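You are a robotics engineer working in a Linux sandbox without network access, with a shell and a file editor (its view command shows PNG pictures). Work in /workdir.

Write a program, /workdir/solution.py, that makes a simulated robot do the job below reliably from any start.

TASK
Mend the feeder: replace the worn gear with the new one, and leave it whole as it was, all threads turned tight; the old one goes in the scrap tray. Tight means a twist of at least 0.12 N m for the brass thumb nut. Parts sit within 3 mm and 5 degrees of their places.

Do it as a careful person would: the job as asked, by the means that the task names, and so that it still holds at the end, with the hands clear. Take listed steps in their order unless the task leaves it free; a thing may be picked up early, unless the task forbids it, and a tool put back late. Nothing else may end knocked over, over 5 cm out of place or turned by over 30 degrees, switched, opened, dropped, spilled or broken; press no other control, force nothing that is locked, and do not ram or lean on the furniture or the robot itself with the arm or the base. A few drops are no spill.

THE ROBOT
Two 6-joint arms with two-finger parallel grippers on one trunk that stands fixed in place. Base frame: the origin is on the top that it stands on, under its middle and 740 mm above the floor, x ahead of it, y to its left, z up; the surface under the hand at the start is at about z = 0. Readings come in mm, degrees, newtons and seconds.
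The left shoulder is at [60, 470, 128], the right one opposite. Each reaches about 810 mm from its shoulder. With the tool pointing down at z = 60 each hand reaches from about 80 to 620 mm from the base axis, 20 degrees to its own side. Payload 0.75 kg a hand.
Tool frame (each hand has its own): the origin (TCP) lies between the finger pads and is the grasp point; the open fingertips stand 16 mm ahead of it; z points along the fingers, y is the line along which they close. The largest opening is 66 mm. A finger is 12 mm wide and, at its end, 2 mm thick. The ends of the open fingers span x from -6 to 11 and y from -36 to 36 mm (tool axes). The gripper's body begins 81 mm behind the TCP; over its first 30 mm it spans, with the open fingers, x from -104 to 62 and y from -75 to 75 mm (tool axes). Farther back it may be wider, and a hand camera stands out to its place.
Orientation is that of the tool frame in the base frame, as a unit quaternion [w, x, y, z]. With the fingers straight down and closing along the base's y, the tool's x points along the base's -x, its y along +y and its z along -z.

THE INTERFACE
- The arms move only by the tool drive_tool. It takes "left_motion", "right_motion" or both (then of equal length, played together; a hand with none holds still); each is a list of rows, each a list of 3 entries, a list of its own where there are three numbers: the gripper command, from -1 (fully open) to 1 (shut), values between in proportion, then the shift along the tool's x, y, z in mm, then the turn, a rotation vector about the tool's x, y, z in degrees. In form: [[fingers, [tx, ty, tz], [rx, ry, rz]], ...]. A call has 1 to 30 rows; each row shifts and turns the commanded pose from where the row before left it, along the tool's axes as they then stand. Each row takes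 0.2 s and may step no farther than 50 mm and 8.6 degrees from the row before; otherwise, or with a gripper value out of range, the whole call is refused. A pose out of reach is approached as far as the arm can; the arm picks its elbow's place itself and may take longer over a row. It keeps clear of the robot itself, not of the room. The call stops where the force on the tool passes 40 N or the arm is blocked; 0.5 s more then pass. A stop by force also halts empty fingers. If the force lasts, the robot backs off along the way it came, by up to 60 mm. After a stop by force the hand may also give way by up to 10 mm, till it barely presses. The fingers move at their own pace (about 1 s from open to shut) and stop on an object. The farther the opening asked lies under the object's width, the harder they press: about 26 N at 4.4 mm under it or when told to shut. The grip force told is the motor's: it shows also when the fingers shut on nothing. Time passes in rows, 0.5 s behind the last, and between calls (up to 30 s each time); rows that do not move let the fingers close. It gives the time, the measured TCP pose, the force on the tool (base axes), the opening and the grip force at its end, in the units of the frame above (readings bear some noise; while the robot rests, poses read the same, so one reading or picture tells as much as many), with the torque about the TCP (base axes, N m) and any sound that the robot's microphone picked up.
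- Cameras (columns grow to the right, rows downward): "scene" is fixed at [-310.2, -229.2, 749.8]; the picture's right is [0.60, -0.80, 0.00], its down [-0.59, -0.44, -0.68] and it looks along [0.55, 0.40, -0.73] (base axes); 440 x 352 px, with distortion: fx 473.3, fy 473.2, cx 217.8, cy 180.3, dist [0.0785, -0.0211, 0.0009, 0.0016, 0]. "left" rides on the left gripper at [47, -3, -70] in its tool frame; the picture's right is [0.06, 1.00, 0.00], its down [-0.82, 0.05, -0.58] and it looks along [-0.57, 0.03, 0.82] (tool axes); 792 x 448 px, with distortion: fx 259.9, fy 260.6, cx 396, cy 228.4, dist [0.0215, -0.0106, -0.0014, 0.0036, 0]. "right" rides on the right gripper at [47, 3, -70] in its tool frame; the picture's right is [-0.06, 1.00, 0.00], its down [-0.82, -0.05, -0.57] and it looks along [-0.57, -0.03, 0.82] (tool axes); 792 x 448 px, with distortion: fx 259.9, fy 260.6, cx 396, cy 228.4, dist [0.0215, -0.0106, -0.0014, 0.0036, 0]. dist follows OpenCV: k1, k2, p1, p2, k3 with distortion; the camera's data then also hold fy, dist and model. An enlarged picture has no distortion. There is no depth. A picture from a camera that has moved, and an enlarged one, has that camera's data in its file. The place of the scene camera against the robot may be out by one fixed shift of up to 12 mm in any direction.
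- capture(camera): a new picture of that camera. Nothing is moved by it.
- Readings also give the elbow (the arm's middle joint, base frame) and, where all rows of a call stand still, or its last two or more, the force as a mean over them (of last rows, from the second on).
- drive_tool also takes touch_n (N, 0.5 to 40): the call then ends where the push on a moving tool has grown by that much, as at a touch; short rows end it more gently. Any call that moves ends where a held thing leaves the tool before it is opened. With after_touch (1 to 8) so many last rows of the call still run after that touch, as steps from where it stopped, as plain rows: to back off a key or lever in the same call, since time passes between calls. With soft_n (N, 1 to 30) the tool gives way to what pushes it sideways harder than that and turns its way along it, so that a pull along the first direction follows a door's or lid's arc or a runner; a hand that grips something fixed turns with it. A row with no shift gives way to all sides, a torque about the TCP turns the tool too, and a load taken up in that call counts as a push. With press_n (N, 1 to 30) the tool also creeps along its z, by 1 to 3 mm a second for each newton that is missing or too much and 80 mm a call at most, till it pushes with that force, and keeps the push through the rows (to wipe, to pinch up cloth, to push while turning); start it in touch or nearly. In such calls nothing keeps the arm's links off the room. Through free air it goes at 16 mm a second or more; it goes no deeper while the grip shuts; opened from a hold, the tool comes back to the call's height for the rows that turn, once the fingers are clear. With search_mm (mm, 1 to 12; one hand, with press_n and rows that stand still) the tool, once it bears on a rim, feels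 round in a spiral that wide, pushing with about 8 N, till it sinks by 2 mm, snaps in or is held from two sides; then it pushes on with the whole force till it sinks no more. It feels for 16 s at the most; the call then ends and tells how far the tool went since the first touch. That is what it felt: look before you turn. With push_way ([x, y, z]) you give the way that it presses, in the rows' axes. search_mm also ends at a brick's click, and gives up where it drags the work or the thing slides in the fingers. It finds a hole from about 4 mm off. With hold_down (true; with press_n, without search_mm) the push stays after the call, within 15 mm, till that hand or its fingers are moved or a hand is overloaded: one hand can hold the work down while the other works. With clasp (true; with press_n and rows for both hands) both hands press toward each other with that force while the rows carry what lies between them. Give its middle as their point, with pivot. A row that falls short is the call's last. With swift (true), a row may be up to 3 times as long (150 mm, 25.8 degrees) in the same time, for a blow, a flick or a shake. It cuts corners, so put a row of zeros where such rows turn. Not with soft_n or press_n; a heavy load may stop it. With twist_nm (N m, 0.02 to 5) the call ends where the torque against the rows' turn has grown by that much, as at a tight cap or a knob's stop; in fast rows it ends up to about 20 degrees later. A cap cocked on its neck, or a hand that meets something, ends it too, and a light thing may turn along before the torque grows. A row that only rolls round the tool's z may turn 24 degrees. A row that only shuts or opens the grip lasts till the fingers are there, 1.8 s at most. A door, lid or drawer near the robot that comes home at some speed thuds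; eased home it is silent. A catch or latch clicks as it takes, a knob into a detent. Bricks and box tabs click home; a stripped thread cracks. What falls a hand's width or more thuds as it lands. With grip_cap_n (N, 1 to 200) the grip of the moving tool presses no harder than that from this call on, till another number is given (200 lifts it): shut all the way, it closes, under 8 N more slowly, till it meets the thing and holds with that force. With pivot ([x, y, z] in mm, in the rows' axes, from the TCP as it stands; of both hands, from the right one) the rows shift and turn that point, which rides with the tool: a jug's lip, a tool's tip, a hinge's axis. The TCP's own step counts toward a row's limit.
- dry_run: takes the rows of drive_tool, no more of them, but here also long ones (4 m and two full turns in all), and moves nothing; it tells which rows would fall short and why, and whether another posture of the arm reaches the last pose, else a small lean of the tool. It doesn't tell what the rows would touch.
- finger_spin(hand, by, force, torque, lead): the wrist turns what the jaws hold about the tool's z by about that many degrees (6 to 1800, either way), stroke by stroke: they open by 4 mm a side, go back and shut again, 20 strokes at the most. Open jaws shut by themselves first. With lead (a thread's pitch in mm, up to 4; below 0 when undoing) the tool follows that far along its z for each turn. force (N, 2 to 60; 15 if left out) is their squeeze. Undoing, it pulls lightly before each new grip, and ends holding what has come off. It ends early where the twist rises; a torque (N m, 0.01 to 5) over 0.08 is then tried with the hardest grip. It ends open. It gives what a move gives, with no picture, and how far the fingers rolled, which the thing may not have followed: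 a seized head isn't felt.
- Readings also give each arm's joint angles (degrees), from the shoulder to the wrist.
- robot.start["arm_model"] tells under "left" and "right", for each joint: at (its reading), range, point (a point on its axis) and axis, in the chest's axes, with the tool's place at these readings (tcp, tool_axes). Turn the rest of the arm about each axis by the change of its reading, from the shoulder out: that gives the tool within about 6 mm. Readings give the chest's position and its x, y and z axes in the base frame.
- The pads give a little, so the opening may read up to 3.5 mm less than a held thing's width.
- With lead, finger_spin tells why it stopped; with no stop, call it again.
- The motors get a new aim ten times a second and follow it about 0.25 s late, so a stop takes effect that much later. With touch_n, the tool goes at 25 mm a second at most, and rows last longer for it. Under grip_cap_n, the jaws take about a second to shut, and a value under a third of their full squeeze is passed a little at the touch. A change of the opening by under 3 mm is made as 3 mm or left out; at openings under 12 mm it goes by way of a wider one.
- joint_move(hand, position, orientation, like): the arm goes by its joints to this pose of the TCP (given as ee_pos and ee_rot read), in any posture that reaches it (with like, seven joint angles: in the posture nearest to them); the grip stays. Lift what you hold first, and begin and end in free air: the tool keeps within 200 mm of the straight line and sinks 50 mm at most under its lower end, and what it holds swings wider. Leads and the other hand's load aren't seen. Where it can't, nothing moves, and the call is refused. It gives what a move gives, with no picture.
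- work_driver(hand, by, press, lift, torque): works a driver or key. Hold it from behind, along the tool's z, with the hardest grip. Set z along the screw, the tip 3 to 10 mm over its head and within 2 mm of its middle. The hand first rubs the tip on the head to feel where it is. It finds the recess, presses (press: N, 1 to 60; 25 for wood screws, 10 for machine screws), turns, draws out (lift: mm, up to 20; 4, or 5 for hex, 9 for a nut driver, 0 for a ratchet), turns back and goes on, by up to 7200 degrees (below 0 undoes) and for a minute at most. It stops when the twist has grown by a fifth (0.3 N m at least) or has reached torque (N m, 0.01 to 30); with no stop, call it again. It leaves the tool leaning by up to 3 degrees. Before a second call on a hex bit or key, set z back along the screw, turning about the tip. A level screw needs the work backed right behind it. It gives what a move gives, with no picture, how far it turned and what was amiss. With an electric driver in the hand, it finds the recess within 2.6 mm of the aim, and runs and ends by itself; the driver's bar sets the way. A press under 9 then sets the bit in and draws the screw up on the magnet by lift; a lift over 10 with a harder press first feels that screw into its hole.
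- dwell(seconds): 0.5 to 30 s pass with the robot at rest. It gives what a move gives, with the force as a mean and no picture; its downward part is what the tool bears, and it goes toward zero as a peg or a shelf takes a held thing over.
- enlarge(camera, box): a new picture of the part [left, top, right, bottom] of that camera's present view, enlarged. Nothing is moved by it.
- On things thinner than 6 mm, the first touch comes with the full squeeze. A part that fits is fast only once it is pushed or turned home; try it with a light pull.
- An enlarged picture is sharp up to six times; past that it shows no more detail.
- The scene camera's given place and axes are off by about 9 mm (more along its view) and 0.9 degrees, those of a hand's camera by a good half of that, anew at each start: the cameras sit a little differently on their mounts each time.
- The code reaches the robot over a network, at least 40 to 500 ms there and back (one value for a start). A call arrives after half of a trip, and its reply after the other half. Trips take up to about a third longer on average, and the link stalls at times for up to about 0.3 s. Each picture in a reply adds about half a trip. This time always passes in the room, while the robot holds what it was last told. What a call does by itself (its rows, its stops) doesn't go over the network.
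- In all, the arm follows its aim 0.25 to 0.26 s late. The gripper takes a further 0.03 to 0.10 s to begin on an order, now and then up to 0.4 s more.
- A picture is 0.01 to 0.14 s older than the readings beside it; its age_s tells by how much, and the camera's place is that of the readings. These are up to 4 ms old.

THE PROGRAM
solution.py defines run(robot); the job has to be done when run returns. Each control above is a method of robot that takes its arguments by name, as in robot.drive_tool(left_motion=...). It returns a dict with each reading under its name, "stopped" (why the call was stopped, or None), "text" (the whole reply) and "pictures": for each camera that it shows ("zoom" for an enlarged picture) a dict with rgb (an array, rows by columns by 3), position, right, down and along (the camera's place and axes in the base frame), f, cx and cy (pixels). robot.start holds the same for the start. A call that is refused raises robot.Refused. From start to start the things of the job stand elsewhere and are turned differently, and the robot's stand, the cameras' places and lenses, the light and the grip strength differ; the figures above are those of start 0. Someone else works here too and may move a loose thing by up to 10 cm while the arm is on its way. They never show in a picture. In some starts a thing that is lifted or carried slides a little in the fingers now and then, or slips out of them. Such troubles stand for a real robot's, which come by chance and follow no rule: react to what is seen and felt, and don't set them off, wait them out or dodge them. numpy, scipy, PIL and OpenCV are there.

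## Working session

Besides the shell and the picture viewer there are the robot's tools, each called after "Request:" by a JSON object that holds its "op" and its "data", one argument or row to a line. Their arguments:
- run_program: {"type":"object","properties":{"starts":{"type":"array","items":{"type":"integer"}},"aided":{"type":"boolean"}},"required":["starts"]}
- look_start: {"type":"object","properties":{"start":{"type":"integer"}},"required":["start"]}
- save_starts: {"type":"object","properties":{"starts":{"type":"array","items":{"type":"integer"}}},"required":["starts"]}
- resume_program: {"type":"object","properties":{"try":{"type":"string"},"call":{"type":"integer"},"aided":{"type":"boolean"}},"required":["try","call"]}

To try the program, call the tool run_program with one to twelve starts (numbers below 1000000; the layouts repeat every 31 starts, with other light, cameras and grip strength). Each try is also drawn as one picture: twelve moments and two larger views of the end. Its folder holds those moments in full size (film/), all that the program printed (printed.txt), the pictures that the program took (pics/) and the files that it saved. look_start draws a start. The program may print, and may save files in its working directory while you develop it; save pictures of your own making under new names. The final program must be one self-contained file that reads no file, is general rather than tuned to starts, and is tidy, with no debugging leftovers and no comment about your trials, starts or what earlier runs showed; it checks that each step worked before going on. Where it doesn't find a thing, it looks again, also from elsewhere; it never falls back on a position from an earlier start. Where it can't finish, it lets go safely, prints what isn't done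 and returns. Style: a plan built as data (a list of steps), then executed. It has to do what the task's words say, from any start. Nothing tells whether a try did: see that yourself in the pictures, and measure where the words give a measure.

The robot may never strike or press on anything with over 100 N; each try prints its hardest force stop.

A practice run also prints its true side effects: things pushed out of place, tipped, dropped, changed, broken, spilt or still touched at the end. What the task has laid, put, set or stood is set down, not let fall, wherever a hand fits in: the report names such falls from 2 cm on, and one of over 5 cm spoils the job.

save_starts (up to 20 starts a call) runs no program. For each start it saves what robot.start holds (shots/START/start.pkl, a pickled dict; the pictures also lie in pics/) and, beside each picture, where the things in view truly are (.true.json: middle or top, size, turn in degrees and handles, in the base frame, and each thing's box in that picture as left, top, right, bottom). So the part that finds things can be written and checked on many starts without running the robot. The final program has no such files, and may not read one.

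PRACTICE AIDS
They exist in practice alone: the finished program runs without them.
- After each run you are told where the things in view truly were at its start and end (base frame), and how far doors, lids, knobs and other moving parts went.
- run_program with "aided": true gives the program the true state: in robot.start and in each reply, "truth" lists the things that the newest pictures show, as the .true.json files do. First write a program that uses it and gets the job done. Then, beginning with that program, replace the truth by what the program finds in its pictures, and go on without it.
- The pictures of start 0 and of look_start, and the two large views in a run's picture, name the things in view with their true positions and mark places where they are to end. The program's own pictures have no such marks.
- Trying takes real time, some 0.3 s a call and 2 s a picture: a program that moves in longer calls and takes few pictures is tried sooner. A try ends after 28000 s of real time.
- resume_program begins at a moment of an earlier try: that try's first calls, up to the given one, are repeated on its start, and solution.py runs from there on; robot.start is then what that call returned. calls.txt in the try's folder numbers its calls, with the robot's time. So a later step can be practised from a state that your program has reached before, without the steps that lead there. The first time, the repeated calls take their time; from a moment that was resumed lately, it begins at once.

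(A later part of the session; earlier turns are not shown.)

Request:
{"op": "run_program", "data": {
  "starts": [109,110,111,112,113,114,115,116,117,118,119,120]
}}

```text
start 109: the program ran to its end; ended at 1295 s after 723 calls; force stops 0; side effects: none; picture: runs/062_start109/film.png
truly, at the start (base frame, mm): filament feeder middle [140.0, -54.0, 46.0], turned -130.0 degrees; idler lever middle [124.0, -59.0, 68.0], turned -130.0 degrees; feeder cover middle [140.0, -54.0, 89.0], turned -130.0 degrees; brass thumb nut middle [163.0, -27.0, 93.0], turned -130.0 degrees; brass thumb nut middle [118.0, -80.0, 93.0], turned -130.0 degrees; scrap tray top [135.0, -244.0, 4.0], turned -110.0 degrees; spares board middle [151.0, 232.0, 8.0], turned -82.0 degrees; scrap tray middle [135.0, -244.0, 11.0], turned -110.0 degrees
truly, at the end (base frame, mm): filament feeder middle [131.0, -43.0, 46.0], turned -136.0 degrees; idler lever middle [115.0, -46.0, 68.0], turned -137.0 degrees; feeder cover middle [131.0, -43.0, 89.0], turned -136.0 degrees; brass thumb nut middle [156.0, -18.0, 93.0], turned -65.0 degrees; brass thumb nut middle [106.0, -67.0, 93.0], turned 10.0 degrees; worn gear middle [136.0, -252.0, 11.0], turned -21.0 degrees; scrap tray top [136.0, -244.0, 4.0], turned -110.0 degrees; scrap tray middle [136.0, -244.0, 11.0], turned -110.0 degrees; spares board middle [151.0, 232.0, 8.0], turned -82.0 degrees
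The feeder is mended.

start 110: the program ran to its end; ended at 1000 s after 646 calls; force stops 0; side effects: none; picture: runs/062_start110/film.png
truly, at the start (base frame, mm): filament feeder middle [209.0, -55.0, 46.0], turned 122.0 degrees; idler lever middle [209.0, -38.0, 68.0], turned 122.0 degrees; feeder cover middle [209.0, -55.0, 89.0], turned 122.0 degrees; brass thumb nut middle [227.0, -85.0, 93.0], turned 122.0 degrees; brass thumb nut middle [190.0, -26.0, 93.0], turned 122.0 degrees; scrap tray top [132.0, 168.0, 4.0], turned 59.0 degrees; scrap tray middle [132.0, 168.0, 11.0], turned 59.0 degrees; spares board middle [172.0, -288.0, 8.0], turned 99.0 degrees
truly, at the end (base frame, mm): filament feeder middle [197.0, -59.0, 46.0], turned 128.0 degrees; new gear middle [197.0, -60.0, 65.0], turned -75.0 degrees; idler lever middle [196.0, -43.0, 68.0], turned 126.0 degrees; feeder cover middle [197.0, -59.0, 89.0], turned 127.0 degrees; brass thumb nut middle [218.0, -87.0, 93.0], turned -139.0 degrees; brass thumb nut middle [176.0, -32.0, 93.0], turned 172.0 degrees; spares board middle [172.0, -288.0, 8.0], turned 99.0 degrees; scrap tray middle [132.0, 168.0, 11.0], turned 59.0 degrees
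The feeder is mended.

start 111: the program ran to its end; ended at 1292 s after 709 calls; force stops 0; side effects: none; picture: runs/062_start111/film.png
truly, at the start (base frame, mm): filament feeder middle [200.0, 104.0, 46.0], turned -147.0 degrees; idler lever middle [183.0, 103.0, 68.0], turned -147.0 degrees; feeder cover middle [200.0, 104.0, 89.0], turned -147.0 degrees; brass thumb nut middle [229.0, 123.0, 93.0], turned -147.0 degrees; brass thumb nut middle [171.0, 84.0, 93.0], turned -147.0 degrees; worn gear middle [200.0, 104.0, 65.0], turned -147.0 degrees; scrap tray top [184.0, -128.0, 4.0], turned -84.0 degrees; feeder leaflet middle [423.0, 178.0, 133.0], turned -98.0 degrees; scrap tray middle [184.0, -128.0, 11.0], turned -84.0 degrees; spares board middle [161.0, 301.0, 8.0], turned -60.0 degrees
truly, at the end (base frame, mm): filament feeder middle [195.0, 115.0, 46.0], turned -148.0 degrees; new gear middle [195.0, 115.0, 65.0], turned -138.0 degrees; idler lever middle [178.0, 115.0, 68.0], turned -149.0 degrees; feeder cover middle [195.0, 115.0, 89.0], turned -148.0 degrees; brass thumb nut middle [225.0, 133.0, 93.0], turned -47.0 degrees; brass thumb nut middle [165.0, 96.0, 93.0], turned -82.0 degrees; worn gear middle [182.0, -135.0, 11.0], turned -20.0 degrees; scrap tray top [184.0, -127.0, 4.0], turned -84.0 degrees; spares board middle [161.0, 301.0, 8.0], turned -60.0 degrees; feeder leaflet middle [423.0, 178.0, 133.0], turned -98.0 degrees; scrap tray middle [184.0, -127.0, 11.0], turned -84.0 degrees
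Trouble: the right camera does not show the fingers.
Trouble: the right camera does not show the fingers.
The feeder is mended.

start 112: the program ran to its end; ended at 1527 s after 848 calls; force stops 0; side effects: none; picture: runs/062_start112/film.png
truly, at the start (base frame, mm): filament feeder middle [155.0, -37.0, 46.0], turned -88.0 degrees; new gear middle [70.0, 239.0, 16.0], turned -67.0 degrees; idler lever middle [147.0, -52.0, 68.0], turned -88.0 degrees; feeder cover middle [155.0, -37.0, 89.0], turned -88.0 degrees; brass thumb nut middle [154.0, -2.0, 93.0], turned -88.0 degrees; brass thumb nut middle [156.0, -72.0, 93.0], turned -88.0 degrees; scrap tray top [189.0, -235.0, 4.0], turned -80.0 degrees; scrap tray middle [189.0, -235.0, 11.0], turned -80.0 degrees; feeder leaflet middle [370.0, 13.0, 133.0], turned -86.0 degrees; spares board middle [108.0, 240.0, 8.0], turned -102.0 degrees
truly, at the end (base frame, mm): filament feeder middle [153.0, -40.0, 46.0], turned -91.0 degrees; idler lever middle [144.0, -55.0, 68.0], turned -90.0 degrees; feeder cover middle [153.0, -40.0, 89.0], turned -91.0 degrees; brass thumb nut middle [154.0, -5.0, 93.0], turned 9.0 degrees; brass thumb nut middle [153.0, -75.0, 93.0], turned 8.0 degrees; worn gear middle [189.0, -235.0, 11.0], turned -20.0 degrees; scrap tray top [189.0, -235.0, 4.0], turned -80.0 degrees; scrap tray middle [189.0, -235.0, 11.0], turned -80.0 degrees; spares board middle [108.0, 240.0, 8.0], turned -102.0 degrees
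Trouble: the lever slipped out of the fingers.
The feeder is mended.

start 113: the program ran to its end; ended at 967 s after 689 calls; force stops 0; side effects: none; picture: runs/062_start113/film.png
truly, at the start (base frame, mm): filament feeder middle [158.0, 38.0, 46.0], turned -80.0 degrees; new gear middle [105.0, 214.0, 16.0], turned -99.0 degrees; idler lever middle [152.0, 22.0, 68.0], turned -80.0 degrees; feeder cover middle [158.0, 38.0, 89.0], turned -80.0 degrees; brass thumb nut middle [152.0, 73.0, 93.0], turned -80.0 degrees; brass thumb nut middle [164.0, 4.0, 93.0], turned -80.0 degrees; scrap tray top [130.0, -152.0, 4.0], turned -63.0 degrees; feeder leaflet middle [405.0, 161.0, 133.0], turned -88.0 degrees; scrap tray middle [130.0, -152.0, 11.0], turned -63.0 degrees; spares board middle [183.0, 264.0, 8.0], turned -108.0 degrees
truly, at the end (base frame, mm): filament feeder middle [157.0, 32.0, 46.0], turned -87.0 degrees; idler lever middle [149.0, 17.0, 68.0], turned -89.0 degrees; feeder cover middle [158.0, 32.0, 89.0], turned -87.0 degrees; brass thumb nut middle [156.0, 67.0, 93.0], turned -12.0 degrees; brass thumb nut middle [159.0, -3.0, 93.0], turned 11.0 degrees; worn gear middle [130.0, -156.0, 11.0], turned -3.0 degrees; scrap tray top [130.0, -152.0, 4.0], turned -63.0 degrees; spares board middle [183.0, 264.0, 8.0], turned -108.0 degrees; feeder leaflet middle [405.0, 161.0, 133.0], turned -88.0 degrees; scrap tray middle [130.0, -152.0, 11.0], turned -63.0 degrees
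The feeder is mended.

start 114: the program ran to its end; ended at 1164 s after 688 calls; force stops 0; side effects: none; picture: runs/062_start114/film.png
truly, at the start (base frame, mm): filament feeder middle [184.0, 25.0, 46.0], turned -127.0 degrees; new gear middle [154.0, 332.0, 7.0], turned 107.0 degrees; idler lever middle [167.0, 19.0, 68.0], turned -127.0 degrees; feeder cover middle [184.0, 25.0, 89.0], turned -127.0 degrees; brass thumb nut middle [205.0, 53.0, 93.0], turned -127.0 degrees; brass thumb nut middle [163.0, -3.0, 93.0], turned -127.0 degrees; worn gear middle [184.0, 25.0, 65.0], turned -127.0 degrees; scrap tray top [195.0, -128.0, 4.0], turned -95.0 degrees; feeder leaflet middle [397.0, -32.0, 133.0], turned -94.0 degrees; scrap tray middle [195.0, -128.0, 11.0], turned -95.0 degrees; spares board middle [109.0, 203.0, 8.0], turned -80.0 degrees
truly, at the end (base frame, mm): filament feeder middle [182.0, 23.0, 46.0], turned -118.0 degrees; new gear middle [182.0, 24.0, 65.0], turned 142.0 degrees; idler lever middle [167.0, 15.0, 68.0], turned -119.0 degrees; feeder cover middle [182.0, 23.0, 89.0], turned -118.0 degrees; brass thumb nut middle [199.0, 54.0, 93.0], turned -28.0 degrees; brass thumb nut middle [165.0, -8.0, 93.0], turned 143.0 degrees; worn gear middle [196.0, -130.0, 11.0], turned 145.0 degrees; scrap tray top [195.0, -128.0, 4.0], turned -95.0 degrees; spares board middle [109.0, 203.0, 8.0], turned -80.0 degrees; scrap tray middle [195.0, -128.0, 11.0], turned -95.0 degrees
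The feeder is mended.

start 115: the program ran to its end; ended at 1360 s after 954 calls; force stops 0; side effects: none; picture: runs/062_start115/film.png
truly, at the start (base frame, mm): filament feeder middle [117.0, 7.0, 46.0], turned 97.0 degrees; new gear middle [41.0, -201.0, 16.0], turned 173.0 degrees; idler lever middle [124.0, 23.0, 68.0], turned 97.0 degrees; feeder cover middle [117.0, 7.0, 89.0], turned 97.0 degrees; brass thumb nut middle [122.0, -28.0, 93.0], turned 97.0 degrees; brass thumb nut middle [113.0, 42.0, 93.0], turned 97.0 degrees; scrap tray top [11.0, 152.0, 4.0], turned 65.0 degrees; scrap tray middle [11.0, 152.0, 11.0], turned 65.0 degrees; spares board middle [38.0, -235.0, 8.0], turned 56.0 degrees
truly, at the end (base frame, mm): filament feeder middle [118.0, 15.0, 46.0], turned 94.0 degrees; idler lever middle [126.0, 30.0, 68.0], turned 95.0 degrees; feeder cover middle [118.0, 14.0, 89.0], turned 95.0 degrees; brass thumb nut middle [121.0, -20.0, 93.0], turned -71.0 degrees; brass thumb nut middle [116.0, 50.0, 93.0], turned 160.0 degrees; worn gear middle [14.0, 154.0, 11.0], turned -25.0 degrees; scrap tray top [11.0, 152.0, 4.0], turned 65.0 degrees; spares board middle [38.0, -235.0, 8.0], turned 56.0 degrees; scrap tray middle [11.0, 152.0, 11.0], turned 65.0 degrees
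The feeder is mended.

start 116: the program ran to its end; ended at 1280 s after 816 calls; force stops 0; side effects: none; picture: runs/062_start116/film.png
truly, at the start (base frame, mm): filament feeder middle [211.0, 14.0, 46.0], turned -93.0 degrees; new gear middle [79.0, 273.0, 8.0], turned -111.0 degrees; idler lever middle [202.0, -1.0, 68.0], turned -93.0 degrees; feeder cover middle [211.0, 14.0, 89.0], turned -93.0 degrees; brass thumb nut middle [214.0, 49.0, 93.0], turned -93.0 degrees; brass thumb nut middle [209.0, -21.0, 93.0], turned -93.0 degrees; scrap tray top [192.0, -247.0, 4.0], turned -121.0 degrees; feeder leaflet middle [409.0, 65.0, 133.0], turned -97.0 degrees; scrap tray middle [192.0, -247.0, 11.0], turned -121.0 degrees; spares board middle [153.0, 244.0, 8.0], turned -112.0 degrees
truly, at the end (base frame, mm): filament feeder middle [208.0, 10.0, 46.0], turned -98.0 degrees; new gear middle [208.0, 10.0, 65.0], turned 115.0 degrees; idler lever middle [197.0, -3.0, 68.0], turned -99.0 degrees; feeder cover middle [208.0, 10.0, 89.0], turned -97.0 degrees; brass thumb nut middle [159.0, 151.0, 9.0], turned 51.0 degrees; brass thumb nut middle [203.0, -24.0, 93.0], turned 65.0 degrees; worn gear middle [191.0, -247.0, 11.0], turned -31.0 degrees; scrap tray top [192.0, -247.0, 4.0], turned -121.0 degrees; scrap tray middle [192.0, -247.0, 11.0], turned -121.0 degrees; spares board middle [153.0, 244.0, 8.0], turned -112.0 degrees; feeder leaflet middle [409.0, 65.0, 133.0], turned -97.0 degrees
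Trouble: the new gear is not to be seen.
Trouble: the second nut slipped out of the fingers.
Trouble: the second nut is not to be seen.
Trouble: the second nut is not to be seen.
Trouble: the second nut is not to be seen.
Trouble: the second nut is not to be seen.
Trouble: the second nut is not to be seen.
Not done: start_nut second nut; screw_down second nut; straighten cover; withdraw

start 117: the program ran to its end; ended at 1641 s after 1063 calls; force stops 0; side effects: none; picture: runs/062_start117/film.png
truly, at the start (base frame, mm): filament feeder middle [130.0, -21.0, 46.0], turned 51.0 degrees; new gear middle [46.0, -248.0, 16.0], turned 102.0 degrees; idler lever middle [146.0, -15.0, 68.0], turned 51.0 degrees; feeder cover middle [130.0, -21.0, 89.0], turned 51.0 degrees; brass thumb nut middle [108.0, -48.0, 93.0], turned 51.0 degrees; brass thumb nut middle [152.0, 7.0, 93.0], turned 51.0 degrees; scrap tray top [-1.0, 200.0, 4.0], turned 77.0 degrees; spares board middle [95.0, -219.0, 8.0], turned 101.0 degrees; scrap tray middle [-1.0, 200.0, 11.0], turned 77.0 degrees
truly, at the end (base frame, mm): filament feeder middle [120.0, -19.0, 46.0], turned 60.0 degrees; idler lever middle [135.0, -11.0, 68.0], turned 60.0 degrees; feeder cover middle [120.0, -19.0, 89.0], turned 60.0 degrees; brass thumb nut middle [102.0, -49.0, 93.0], turned 16.0 degrees; brass thumb nut middle [137.0, 11.0, 93.0], turned -115.0 degrees; worn gear middle [1.0, 197.0, 11.0], turned 74.0 degrees; scrap tray top [-1.0, 199.0, 4.0], turned 77.0 degrees; spares board middle [95.0, -219.0, 8.0], turned 101.0 degrees; scrap tray middle [-1.0, 199.0, 11.0], turned 77.0 degrees
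Trouble: the lever is not to be seen.
Trouble: the feeder stands askew.
Trouble: the feeder stands askew.
The feeder is mended.

start 118: the program ran to its end; ended at 1375 s after 1017 calls; force stops 0; side effects: none; picture: runs/062_start118/film.png
truly, at the start (base frame, mm): filament feeder middle [143.0, -53.0, 46.0], turned 114.0 degrees; idler lever middle [145.0, -36.0, 68.0], turned 114.0 degrees; feeder cover middle [143.0, -53.0, 89.0], turned 114.0 degrees; brass thumb nut middle [157.0, -85.0, 93.0], turned 114.0 degrees; brass thumb nut middle [129.0, -21.0, 93.0], turned 114.0 degrees; scrap tray top [63.0, 140.0, 4.0], turned 105.0 degrees; scrap tray middle [63.0, 140.0, 11.0], turned 105.0 degrees; spares board middle [84.0, -231.0, 8.0], turned 74.0 degrees
truly, at the end (base frame, mm): filament feeder middle [124.0, -55.0, 46.0], turned 113.0 degrees; idler lever middle [127.0, -38.0, 68.0], turned 113.0 degrees; feeder cover middle [124.0, -56.0, 89.0], turned 113.0 degrees; brass thumb nut middle [138.0, -87.0, 93.0], turned -77.0 degrees; brass thumb nut middle [110.0, -23.0, 93.0], turned -104.0 degrees; worn gear middle [66.0, 140.0, 11.0], turned 165.0 degrees; scrap tray top [63.0, 139.0, 4.0], turned 105.0 degrees; spares board middle [84.0, -231.0, 8.0], turned 74.0 degrees; scrap tray middle [63.0, 139.0, 11.0], turned 105.0 degrees
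Trouble: the first nut slipped out of the fingers.
The feeder is mended.

start 119: the program ran to its end; ended at 1098 s after 734 calls; force stops 0; side effects: none; picture: runs/062_start119/film.png
truly, at the start (base frame, mm): filament feeder middle [139.0, 38.0, 46.0], turned 114.0 degrees; new gear middle [10.0, -208.0, 16.0], turned 49.0 degrees; idler lever middle [141.0, 55.0, 68.0], turned 114.0 degrees; feeder cover middle [139.0, 38.0, 89.0], turned 114.0 degrees; brass thumb nut middle [153.0, 6.0, 93.0], turned 114.0 degrees; brass thumb nut middle [125.0, 70.0, 93.0], turned 114.0 degrees; scrap tray top [2.0, 200.0, 4.0], turned 66.0 degrees
truly, at the end (base frame, mm): filament feeder middle [139.0, 45.0, 46.0], turned 109.0 degrees; idler lever middle [143.0, 62.0, 68.0], turned 109.0 degrees; feeder cover middle [139.0, 44.0, 89.0], turned 110.0 degrees; brass thumb nut middle [151.0, 12.0, 93.0], turned -120.0 degrees; brass thumb nut middle [128.0, 78.0, 93.0], turned -157.0 degrees; scrap tray middle [2.0, 200.0, 11.0], turned 66.0 degrees; spares board middle [7.0, -156.0, 8.0], turned 100.0 degrees
Trouble: the cover is not to be seen.
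The feeder is mended.

start 120: the program ran to its end; ended at 957 s after 698 calls; force stops 0; side effects: none; picture: runs/062_start120/film.png
truly, at the start (base frame, mm): filament feeder middle [226.0, 68.0, 46.0], turned -71.0 degrees; new gear middle [155.0, 321.0, 16.0], turned 159.0 degrees; idler lever middle [223.0, 51.0, 68.0], turned -71.0 degrees; feeder cover middle [226.0, 68.0, 89.0], turned -71.0 degrees; brass thumb nut middle [215.0, 101.0, 93.0], turned -71.0 degrees; brass thumb nut middle [238.0, 35.0, 93.0], turned -71.0 degrees; scrap tray top [123.0, -139.0, 4.0], turned -116.0 degrees; feeder leaflet middle [424.0, 96.0, 133.0], turned -93.0 degrees; scrap tray middle [123.0, -139.0, 11.0], turned -116.0 degrees; spares board middle [155.0, 288.0, 8.0], turned -125.0 degrees
truly, at the end (base frame, mm): filament feeder middle [223.0, 75.0, 46.0], turned -73.0 degrees; idler lever middle [219.0, 59.0, 68.0], turned -74.0 degrees; feeder cover middle [223.0, 75.0, 89.0], turned -73.0 degrees; brass thumb nut middle [213.0, 108.0, 93.0], turned -8.0 degrees; brass thumb nut middle [234.0, 42.0, 93.0], turned 24.0 degrees; worn gear middle [124.0, -142.0, 11.0], turned -93.0 degrees; scrap tray top [123.0, -138.0, 4.0], turned -116.0 degrees; spares board middle [155.0, 288.0, 8.0], turned -125.0 degrees; scrap tray middle [123.0, -138.0, 11.0], turned -116.0 degrees; feeder leaflet middle [424.0, 96.0, 133.0], turned -93.0 degrees
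The feeder is mended.
```

```bash
cd /workdir; cat dev/pics.py; ls runs/062_start116/pics | tail -5; ls runs/062_start116/pics | wc -l; grep -n "left the tool" runs/062_start116/calls.txt | cut -c1-200; wc -l runs/062_start116/calls.txt; tail -150 runs/062_start116/calls.txt | cut -c1-110 | head -90
```

```text
import sys,glob,cv2,numpy as np
args=sys.argv[2:];h=300;cols=4
if '-h' in args:i=args.index('-h');h=int(args[i+1]);del args[i:i+2]
if '-c' in args:i=args.index('-c');cols=int(args[i+1]);del args[i:i+2]
fs=sorted(glob.glob(f'/workdir/runs/{sys.argv[1]}/pics/*_zoom.png'),key=lambda f:int(f.split('/')[-1].split('_')[0]))
sel=[]
for a in args:
    lo,hi=(a.split('-')*2)[:2]
    sel+=[f for f in fs if int(lo)<=int(f.split('/')[-1].split('_')[0])<=int(hi)]
ims=[]
for f in sel:
    im=cv2.imread(f);im=(255*(im/255.)**0.8).astype(np.uint8);w=h*16//9
    im=cv2.resize(im,(w,h),interpolation=cv2.INTER_AREA);cv2.putText(im,f.split('/')[-1][:4],(4,16),0,.55,(0,255,255),1);ims.append(im)
while len(ims)%cols:ims.append(ims[0]*0)
cv2.imwrite('/workdir/tmp/m.png',np.vstack([np.hstack(ims[i:i+cols]) for i in range(0,len(ims),cols)]))
863_zoom.png
865_zoom.json
865_zoom.png
869_zoom.json
869_zoom.png
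408
816 runs/062_start116/calls.txt
667 957.4 s drive_tool
668 958.8 s drive_tool
669 958.9 s enlarge
670 962.5 s drive_tool
671 967.5 s drive_tool
672 971.8 s drive_tool
673 971.9 s enlarge
674 973.9 s drive_tool
675 974.0 s enlarge
676 976.1 s drive_tool
677 977.1 s drive_tool
678 978.1 s drive_tool
679 979.1 s drive_tool
680 980.3 s drive_tool
681 981.3 s drive_tool
682 982.5 s drive_tool
683 982.6 s enlarge
684 985.5 s drive_tool
685 986.5 s drive_tool
686 987.2 s drive_tool
687 990.9 s drive_tool
688 992.5 s drive_tool
689 992.6 s enlarge
690 995.1 s drive_tool
691 995.3 s enlarge
692 998.0 s drive_tool
693 998.1 s enlarge
694 1001.4 s drive_tool
695 1004.3 s drive_tool
696 1005.5 s drive_tool
697 1005.5 s enlarge
698 1008.0 s drive_tool
699 1008.1 s enlarge
700 1010.8 s drive_tool
701 1010.9 s enlarge
702 1023.4 s drive_tool
703 1027.1 s drive_tool
704 1027.1 s enlarge
705 1031.1 s drive_tool
706 1031.2 s enlarge
707 1037.1 s drive_tool
708 1042.9 s drive_tool
709 1043.0 s enlarge
710 1044.2 s drive_tool
711 1046.6 s drive_tool
712 1047.4 s drive_tool
713 1050.9 s drive_tool
714 1052.0 s drive_tool
715 1052.1 s enlarge
716 1054.6 s drive_tool
717 1054.7 s enlarge
718 1057.4 s drive_tool
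719 1057.5 s enlarge
720 1060.8 s drive_tool
721 1063.6 s drive_tool
722 1063.7 s enlarge
723 1066.2 s drive_tool
724 1066.2 s enlarge
725 1068.9 s drive_tool
726 1069.0 s enlarge
727 1084.0 s drive_tool
728 1087.2 s drive_tool
729 1087.3 s enlarge
730 1090.7 s drive_tool
731 1090.7 s enlarge
732 1095.8 s drive_tool
733 1098.9 s drive_tool
734 1099.0 s enlarge
735 1100.2 s drive_tool
736 1102.6 s drive_tool
737 1103.4 s drive_tool
738 1106.2 s drive_tool
739 1107.4 s drive_tool
740 1107.5 s enlarge
741 1110.0 s drive_tool
742 1110.0 s enlarge
743 1112.7 s drive_tool
744 1112.8 s enlarge
745 1116.1 s drive_tool
746 1119.0 s drive_tool
747 1119.0 s enlarge
748 1121.5 s drive_tool
749 1121.6 s enlarge
750 1124.3 s drive_tool
751 1124.4 s enlarge
752 1138.7 s drive_tool
753 1142.6 s drive_tool
754 1142.6 s enlarge
755 1146.6 s drive_tool
756 1146.7 s enlarge
```

View /workdir/runs/062_start116/film.png

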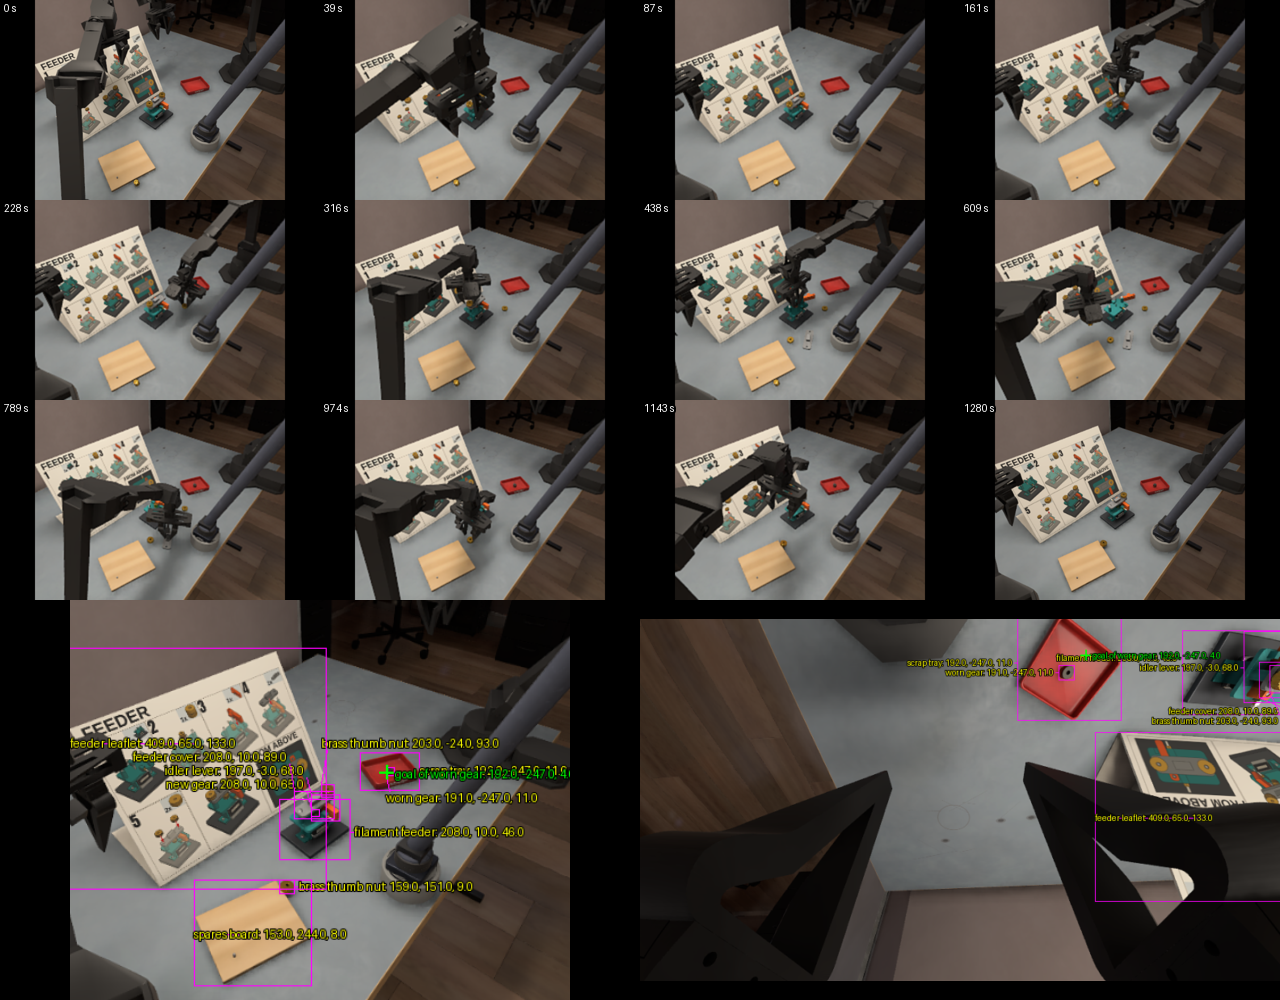

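```bash
cd /workdir; ls runs/062_start116/pics/*zoom.png | sed 's/.*\///' | tr '\n' ' ' | tail -c 900; python3 dev/pics.py 062_start116 755-765 780-790 805-815 -c 3 -h 330
```

```text
ng 619_zoom.png 623_zoom.png 625_zoom.png 632_zoom.png 635_zoom.png 638_zoom.png 639_zoom.png 646_zoom.png 652_zoom.png 653_zoom.png 662_zoom.png 663_zoom.png 668_zoom.png 674_zoom.png 679_zoom.png 686_zoom.png 691_zoom.png 699_zoom.png 707_zoom.png 721_zoom.png 725_zoom.png 728_zoom.png 736_zoom.png 742_zoom.png 744_zoom.png 746_zoom.png 750_zoom.png 752_zoom.png 754_zoom.png 758_zoom.png 760_zoom.png 763_zoom.png 769_zoom.png 771_zoom.png 773_zoom.png 776_zoom.png 778_zoom.png 780_zoom.png 784_zoom.png 786_zoom.png 789_zoom.png 795_zoom.png 797_zoom.png 799_zoom.png 802_zoom.png 804_zoom.png 806_zoom.png 810_zoom.png 812_zoom.png 815_zoom.png 817_zoom.png 823_zoom.png 825_zoom.png 827_zoom.png 830_zoom.png 832_zoom.png 834_zoom.png 837_zoom.png 840_zoom.png 843_zoom.png 849_zoom.png 851_zoom.png 853_zoom.png 856_zoom.png 858_zoom.png 860_zoom.png 863_zoom.png 865_zoom.png 869_zoom.png 
```

View /workdir/tmp/m.png

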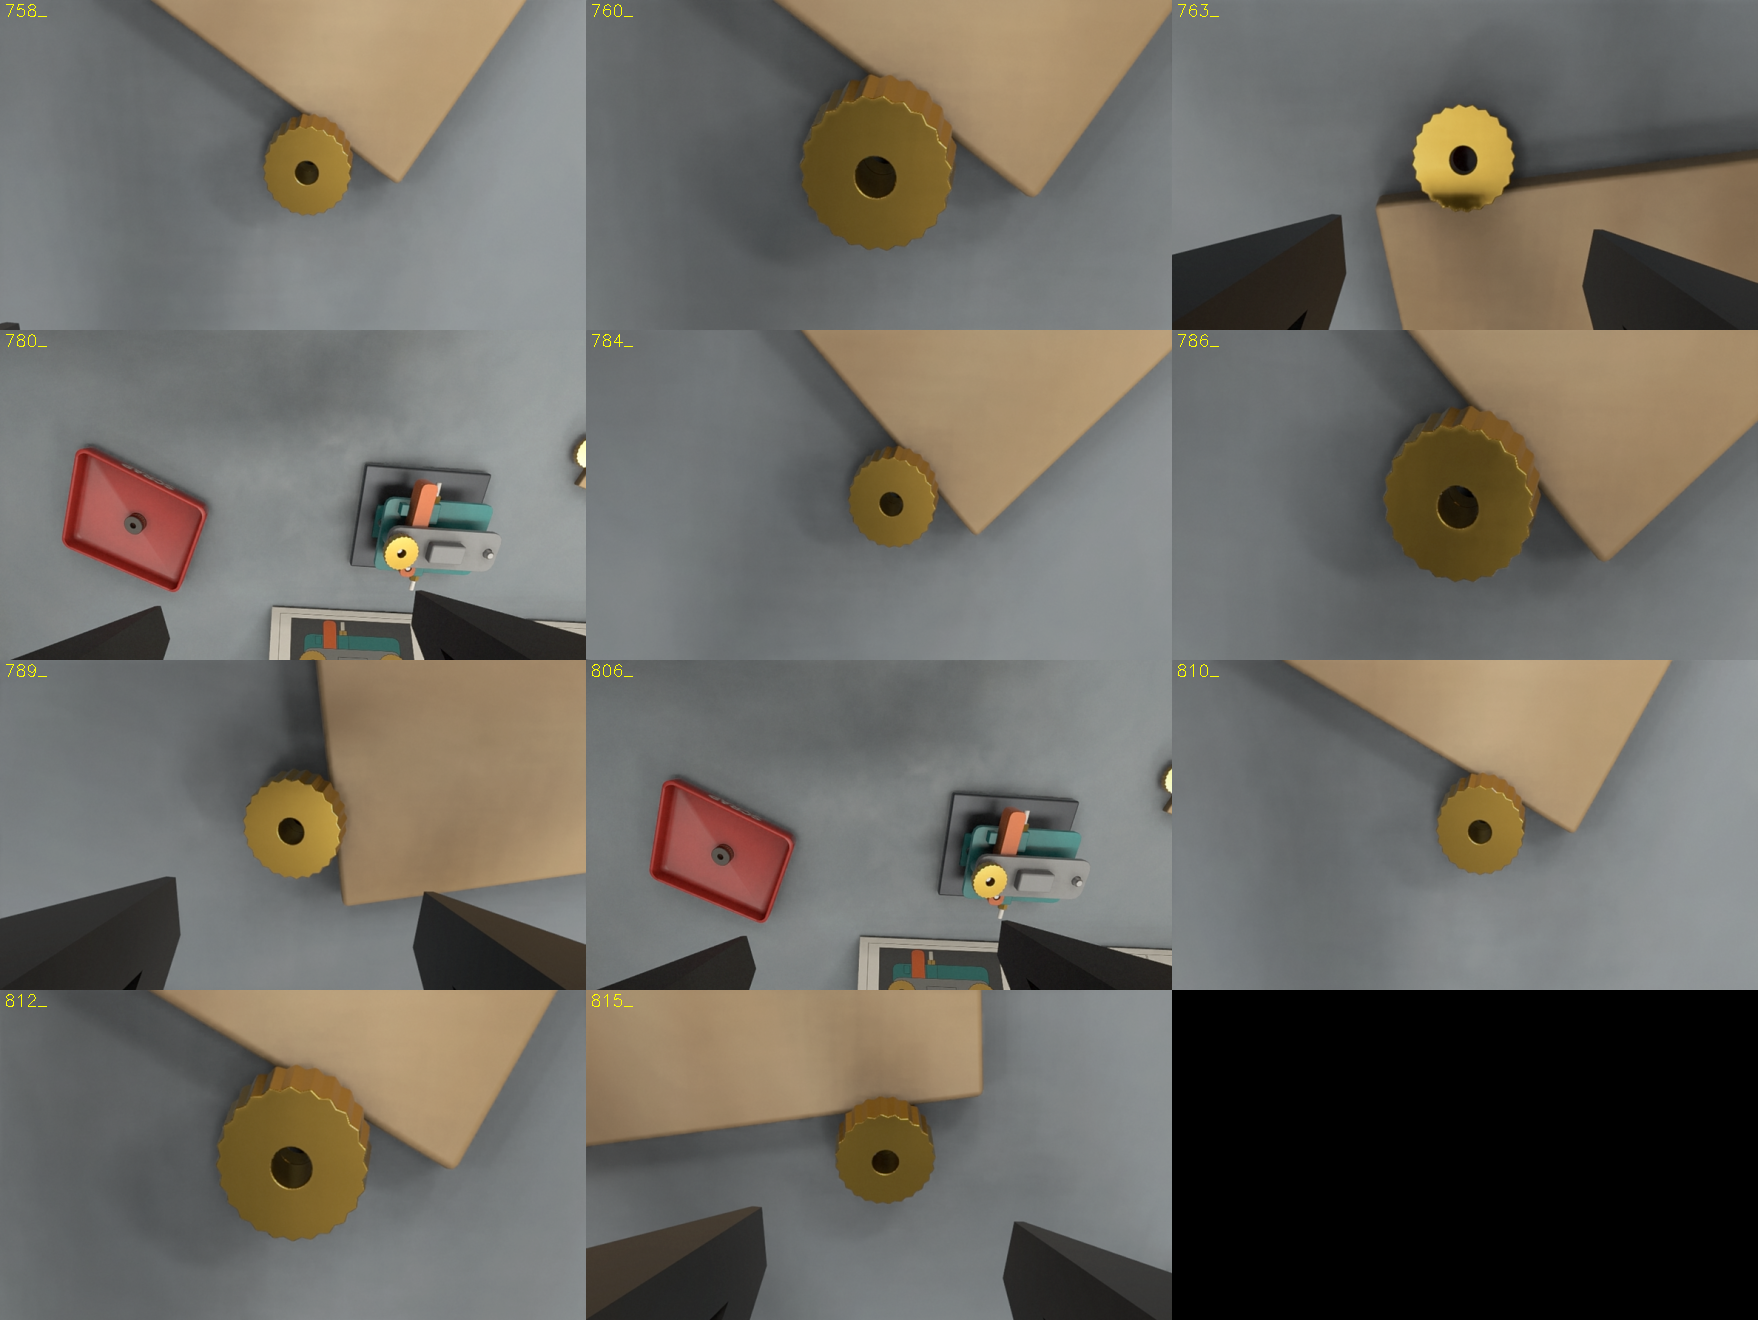

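```bash
cd /workdir; cat runs/062_start116/pics/758_zoom.json | head -c 700; echo; sed -n 1,200p src/c_view.py; sed -n 20,60p dev/lib.py
```

```text
{"position": [131.4, 184.3, 233.2], "right": [0.968, 0.2501, 0.0188], "down": [0.1867, -0.7688, 0.6117], "along": [0.1675, -0.5887, -0.7909], "f": 962.2, "cx": 388.7, "cy": 687.5, "age_s": 0.103}


# ---------------------------------------------------------------- fitting shapes to pictures

def tone(rgb):
    """Brightness and two colour contrasts, whose differences hardly depend on the light."""
    log = np.log(np.asarray(rgb, np.float32) + 14)
    return np.stack([log.mean(-1) * 0.6, log[..., 0] - log[..., 1], log[..., 1] - log[..., 2]], -1)


def expected_steps():
    """For each inner and outer material, the ways in which the tone may step across their edge."""
    steps = np.zeros((len(MATERIALS), len(MATERIALS), 4, 3), np.float32)
    for i, inner in enumerate(COLOURS.values()):
        for k, outer in enumerate(COLOURS.values()):
            ways = [unit(tone(b) - tone(a)) for a in inner for b in outer] if i != k else [(1, 0, 0), (-1, 0, 0)]
            steps[i, k] = (ways * 4)[:4]
    return steps


STEPS = expected_steps()


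class View:
    """A picture without distortion. Poses of things in it are given in the camera's frame."""

    def __init__(self, picture):
        self.rgb = picture["rgb"]
        self.f, self.centre = picture["f"], np.array([picture["cx"], picture["cy"]])
        if picture.get("dist") is not None:
            cx, cy = self.centre
            lens = np.array([[self.f, 0, cx], [0, picture["fy"], cy], [0, 0, 1]])
            ideal = np.array([[self.f, 0, cx], [0, self.f, cy], [0, 0, 1]])
            self.rgb = cv2.undistort(self.rgb, lens, np.array(picture["dist"], float), None, ideal)
        axes = np.array([picture["right"], picture["down"], picture["along"]]).T
        self.pose = frame(picture["position"], Rotation.from_matrix(axes).as_matrix())
        self.size = np.array(self.rgb.shape[1::-1])
        self.smooth = cv2.GaussianBlur(self.rgb.astype(np.float32), (0, 0), 0.9)
        self.coarse = {}

    def project(self, points):
        return self.f * points[..., :2] / np.maximum(points[..., 2:], 1.0) + self.centre

    def rays(self, pixels):
        flat = (np.asarray(pixels, float) - self.centre) / self.f
        return np.concatenate([flat, np.ones_like(flat[..., :1])], -1)

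    def inside(self, pixels, margin=0):
        return ((pixels >= margin) & (pixels <= self.size - 1 - margin)).all(-1)

    def colours(self, pixels):
        pixels = np.asarray(pixels, np.float32)
        return cv2.remap(self.smooth, pixels[..., 0], pixels[..., 1], cv2.INTER_LINEAR, None, cv2.BORDER_REPLICATE)

    def sharpness(self, pixels, reach):
        """The steepest step in brightness near these pixels; the edge of a shadow is soft."""
        light = cv2.GaussianBlur(tone(self.smooth)[..., 0], (0, 0), 1.0)
        steep = cv2.morphologyEx(light, cv2.MORPH_GRADIENT, np.ones((4, 4)))
        steep = cv2.dilate(steep, np.ones((2 * int(reach) + 1,) * 2))
        return cv2.remap(steep, *np.float32(np.moveaxis(pixels, -1, 0)), cv2.INTER_NEAREST)

    def ripple(self, lines, pose):
        """How much the brightness varies along most of these lines on a thing."""
        light = tone(self.colours(self.project(apply(pose, lines))))[..., 0]
        return np.percentile(np.abs(light - cv2.blur(light, (11, 1))).mean(1), 30)

    def cast(self, pixels, things):
        """Depth and material of what the (shape, pose) pairs show at these pixels."""
        rays = self.rays(pixels)
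        depth, material = np.full(len(rays), np.inf), np.zeros(len(rays), int)
        for shape, pose in things:
            d, m = shape.hit(inv(pose)[:3, 3], rays @ pose[:3, :3])
            material[d < depth] = m[d < depth]
            depth = np.minimum(d, depth)
        return depth, material

    def outline(self, shape, pose, others=()):
        """The shape's edge points that should show, each with its normal, tone steps and weight."""
        sight = unit(inv(pose)[:3, 3] - shape.points)
        facing0, facing1 = (sight * shape.n0).sum(1), (sight * shape.n1).sum(1)
        contour = (facing0 * facing1 < 0) & (shape.kind != 2)
        crease = (shape.kind == 1) & (facing0 > 0.1) & (facing1 > 0.1)
        keep = np.flatnonzero(contour | crease | ((shape.kind == 2) & (facing1 > 0.3)))
        outward = unit(np.cross(shape.tangents[keep], sight[keep]))
        away = shape.n0[keep] + contour[keep, None] * shape.n1[keep]
        outward *= np.sign((outward * away).sum(1))[:, None]
        points = shape.points[keep] + outward * shape.rounding[keep, None]
        seen = apply(pose, points)
        pixels = self.project(seen)
        ahead = unit(self.project(apply(pose, points + 0.1 * shape.tangents[keep])) - pixels)
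        normals = ahead[:, ::-1] * [1, -1]
        normals *= np.sign(((self.project(apply(pose, points + 0.1 * outward)) - pixels) * normals).sum(1))[:, None]
        gap = np.maximum(2.5, 0.45 * self.f / seen[:, 2:] * (0.8 + shape.rounding[keep, None] / 2))
        depth, material = self.cast(np.vstack([pixels - gap * normals, pixels + gap * normals]),
                                    [(shape, pose), *others])
        (inner_depth, outer_depth), (inner, outer) = np.split(depth, 2), np.split(material, 2)
        own, line = shape.material[keep], contour[keep]
        good = self.inside(pixels, 5) & (seen[:, 2] > 10) & (inner == own) & (inner_depth > seen[:, 2] - 6)
        good &= np.where(line, (outer != own) & (outer_depth > seen[:, 2] - 0.5), outer == own)
        outer = np.where(shape.kind[keep] == 2, MATERIALS.index("hole"), outer)
        slant = np.sqrt(1 - (shape.tangents[keep] * sight[keep]).sum(1) ** 2)
        weights = shape.weight[keep] * slant * np.where(crease[keep], 0.5, 1.0)
        return points[good], normals[good], STEPS[own[good], outer[good]], weights[good], keep[good]

    def find_edges(self, pixels, normals, steps, reach):
        """Offset along each normal of the likeliest edge within reach, and how clear it is (0 to 1)."""
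        n = int(np.ceil(reach)) + 4
        offsets = np.arange(-n, n + 1)
        line = pixels[:, None] + offsets[None, :, None] * normals[:, None]
        side = 1.5 * (normals[:, ::-1] * [1, -1])[:, None]
        profile = (self.colours(line - side) + self.colours(line) + self.colours(line + side)) / 3
        tones = tone(profile)
        change = tones[:, 2:] - tones[:, :-2]
        size = np.linalg.norm(change, axis=-1) + 1e-6
        along = np.einsum("nkc,nwc->nkw", change, steps).max(-1).clip(0)
        score = along * along / size
        peak = np.zeros(score.shape, bool)
        peak[:, 3:-3] = ((score >= np.roll(score, 1, 1)) & (score >= np.roll(score, -1, 1)))[:, 3:-3]
        merit = peak * score / (score + 0.12) * np.exp(-0.5 * (offsets[1:-1] / reach) ** 2)
        rows, best = np.arange(len(pixels)), merit.argmax(1).clip(3, 2 * n - 5)
        window = profile[rows[:, None], best[:, None] + np.arange(-2, 5)]
        rise = np.einsum("nkc,nc->nk", np.diff(window, axis=1), unit(window[:, 5] - window[:, 1])).clip(0)
        rise = (rise - 0.3 * rise.max(1, keepdims=True)).clip(0) + 1e-6
        found = offsets[best + 1] + rise @ np.arange(-2.5, 3) / rise.sum(1)
        return found, (peak[rows, best] * (score[rows, best] - 0.015) / 0.05).clip(0, 1)

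    def fit(self, shape, pose, spread, others=(), reaches=(12, 8, 5, 3, 2.5), prior=None, about=np.eye(4)):
        """Refine a pose to the edges; spread says how far off it may be along and about the axes of "about".

        Returns the pose, the share of the outline that lies on edges, and the pose's covariance."""
        prior = pose if prior is None else prior
        carry = np.kron(np.eye(2), about[:3, :3].T)
        carry[:3, 3:] = np.radians(about[:3, :3].T @ np.cross(np.eye(3), about[:3, 3]).T)
        stiffness = carry.T @ np.diag(1 / np.asarray(spread, float) ** 2) @ carry
        share, information = 0.0, stiffness
        for reach in reaches:
            points, normals, steps, weights, _ = self.outline(shape, pose, others)
            if len(points) < 8:
                return pose, 0.0, np.linalg.inv(stiffness)
            pixels = self.project(apply(pose, points))
            found, clear = self.find_edges(pixels, normals, steps, reach)
            targets = pixels + found[:, None] * normals
            for width in np.geomspace(reach * 0.6, max(0.7, reach * 0.2), 5):
                seen = apply(pose, points)
                misses = ((targets - self.project(seen)) * normals).sum(1)
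                pull = np.c_[normals, -(normals * seen[:, :2]).sum(1) / seen[:, 2]] * self.f / seen[:, 2:]
                pull = pull @ pose[:3, :3]
                jacobian = np.c_[pull, np.radians(np.cross(points, pull))]
                trust = weights * clear / (1 + (misses / width) ** 2) ** 2 / (2.5 * width) ** 2
                information = jacobian.T @ (jacobian * trust[:, None]) + stiffness
                gradient = jacobian.T @ (trust * misses) + stiffness @ twist(inv(pose) @ prior)
                pose = pose @ untwist(np.linalg.solve(information, gradient))
            share = float((weights * (clear > 0.3) * (np.abs(misses) < 1.5)).sum() / weights.sum())
        return pose, share, np.linalg.inv(information)

    def edge_map(self, cell, sector, ways):
        """On a coarse grid, how clearly (0 to 255) the tone steps in one of these ways towards one of 16 directions."""
        if cell not in self.coarse:
            tones = cv2.GaussianBlur(tone(self.smooth), (0, 0), 0.6 * cell)[::cell, ::cell]
            self.coarse[cell] = np.gradient(tones, axis=(1, 0))
        key = cell, sector, ways.tobytes()
        if key not in self.coarse:
            dx, dy = self.coarse[cell]
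            c, s = np.float32([np.cos(sector * np.pi / 8), np.sin(sector * np.pi / 8)])
            across = np.max(cv2.split(cv2.transform(c * dx + s * dy, ways)), 0)
            lengthwise = np.sqrt(cv2.transform((c * dy - s * dx) ** 2, np.ones((1, 3))))
            self.coarse[key] = (2550 * (across - 0.7 * lengthwise)).clip(0, 255).astype(np.uint8)
        return self.coarse[key]

    def sweep(self, shape, poses, reach, others=(), cell=3):
        """Try each pose at all shifts in the picture up to reach; gives (score, pose), best first."""
        n, results = int(reach / cell) + 1, []
        for pose in poses:
            points, normals, steps, weights, _ = self.outline(shape, pose, others)
            if len(points) < 8:
                continue
            stride = max(1, len(points) // 150)
            cells = np.round(self.project(apply(pose, points)) / cell).astype(int)
            sectors = np.round(np.arctan2(normals[:, 1], normals[:, 0]) * 8 / np.pi).astype(int) % 16
            votes = np.zeros((2 * n + 1, 2 * n + 1), np.float32)
            for (u, v), sector, ways, weight in zip(*(a[::stride] for a in (cells, sectors, steps, weights))):
                window = self.edge_map(cell, sector, ways)[max(0, v - n):v + n + 1, max(0, u - n):u + n + 1]
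                top, left = max(0, n - v), max(0, n - u)
                votes[top:top + window.shape[0], left:left + window.shape[1]] += np.float32(weight / 255) * window
            v, u = np.unravel_index(votes.argmax(), votes.shape)
            middle = apply(pose, points).mean(0)
            moved = self.rays(self.project(middle) + cell * (np.array([u, v]) - n)) * middle[2]
            results.append((votes[v, u] / weights[::stride].sum(), shift(*(moved - middle)) @ pose))
        return sorted(results, key=lambda r: -r[0])

    def locate(self, shape, guesses, slack, spread, others=(), about=np.eye(4), keep=2):
        """The best fit from guesses that may be off by slack (mm) across the line of sight."""
        scale = self.f / max(30, apply(guesses[0], shape.middle)[2])
        cell = int(np.clip(scale * shape.size / 70, 2, 6))
        starts = [pose for _, pose in self.sweep(shape, guesses, slack * scale, others, cell)[:keep]]
        reaches = [*np.geomspace(4 * cell, 3, 4), 2.5]
        fits = [self.fit(shape, pose, spread, others, reaches, about=about) for pose in starts or guesses[:1]]
        return max(fits, key=lambda fit: fit[1])
def ortho(v,T,z,ext=(-60,60,-50,50),s=8):
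    xs=np.arange(ext[0],ext[1],1/s);ys=np.arange(ext[3],ext[2],-1/s)
    X,Y=np.meshgrid(xs,ys);px=v.project(apply(T,np.stack([X,Y,X*0+z],-1))).astype(np.float32)
    im=cv2.remap(v.rgb,px[...,0],px[...,1],cv2.INTER_CUBIC)
    im=(255*(im/255.)**0.7).astype(np.uint8)[:,:,::-1].copy()
    for x in range(int(np.ceil(ext[0]/5))*5,ext[1],5):
        for y in range(int(np.ceil(ext[2]/5))*5,ext[3],5):
            cv2.circle(im,(int((x-ext[0])*s),int((ext[3]-y)*s)),1 if (x%10 or y%10) else 2,(255,0,255),-1)
        if x%10==0:cv2.putText(im,str(x),(int((x-ext[0])*s)-8,12),0,.4,(0,255,255),1)
    for y in range(int(np.ceil(ext[2]/10))*10,ext[3],10):cv2.putText(im,str(y),(0,int((ext[3]-y)*s)+4),0,.4,(0,255,255),1)
    return im
class V(View):
    def __init__(s,e):
        s.rgb=cv2.imdecode(e['rgb'],1);s.coarse={};s.f=e['f'];s.centre=e['c'];s.size=np.array(s.rgb.shape[1::-1]);s.smooth=cv2.GaussianBlur(s.rgb.astype(np.float32),(0,0),0.9)
def load(run):return pickle.load(open(glob.glob(f'/workdir/runs/{run}*/log.pkl')[0],'rb'))
def sheet(ims,cols,h,out='/workdir/tmp/m.png'):
    fs=[]
    for i,im in enumerate(ims):cv2.imwrite(f'/workdir/tmp/d{i}.png',im);fs.append(f'/workdir/tmp/d{i}.png')
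    mont(fs,out,cols,h)
```

```bash
cd /workdir; cmp solution.py tmp/final_062.py && echo same; wc -l solution.py src/*.py; ls runs | tail -15
```

```text
same
  2123 solution.py
    87 src/a_geom.py
   139 src/b_shape.py
    84 src/b_things.py
   198 src/c_view.py
   282 src/d_arm.py
   330 src/e_see.py
   492 src/f_bench.py
   537 src/g_job.py
  4272 total
059_start90
060_start80
061_start74
062_start109
062_start110
062_start111
062_start112
062_start113
062_start114
062_start115
062_start116
062_start117
062_start118
062_start119
062_start120
```

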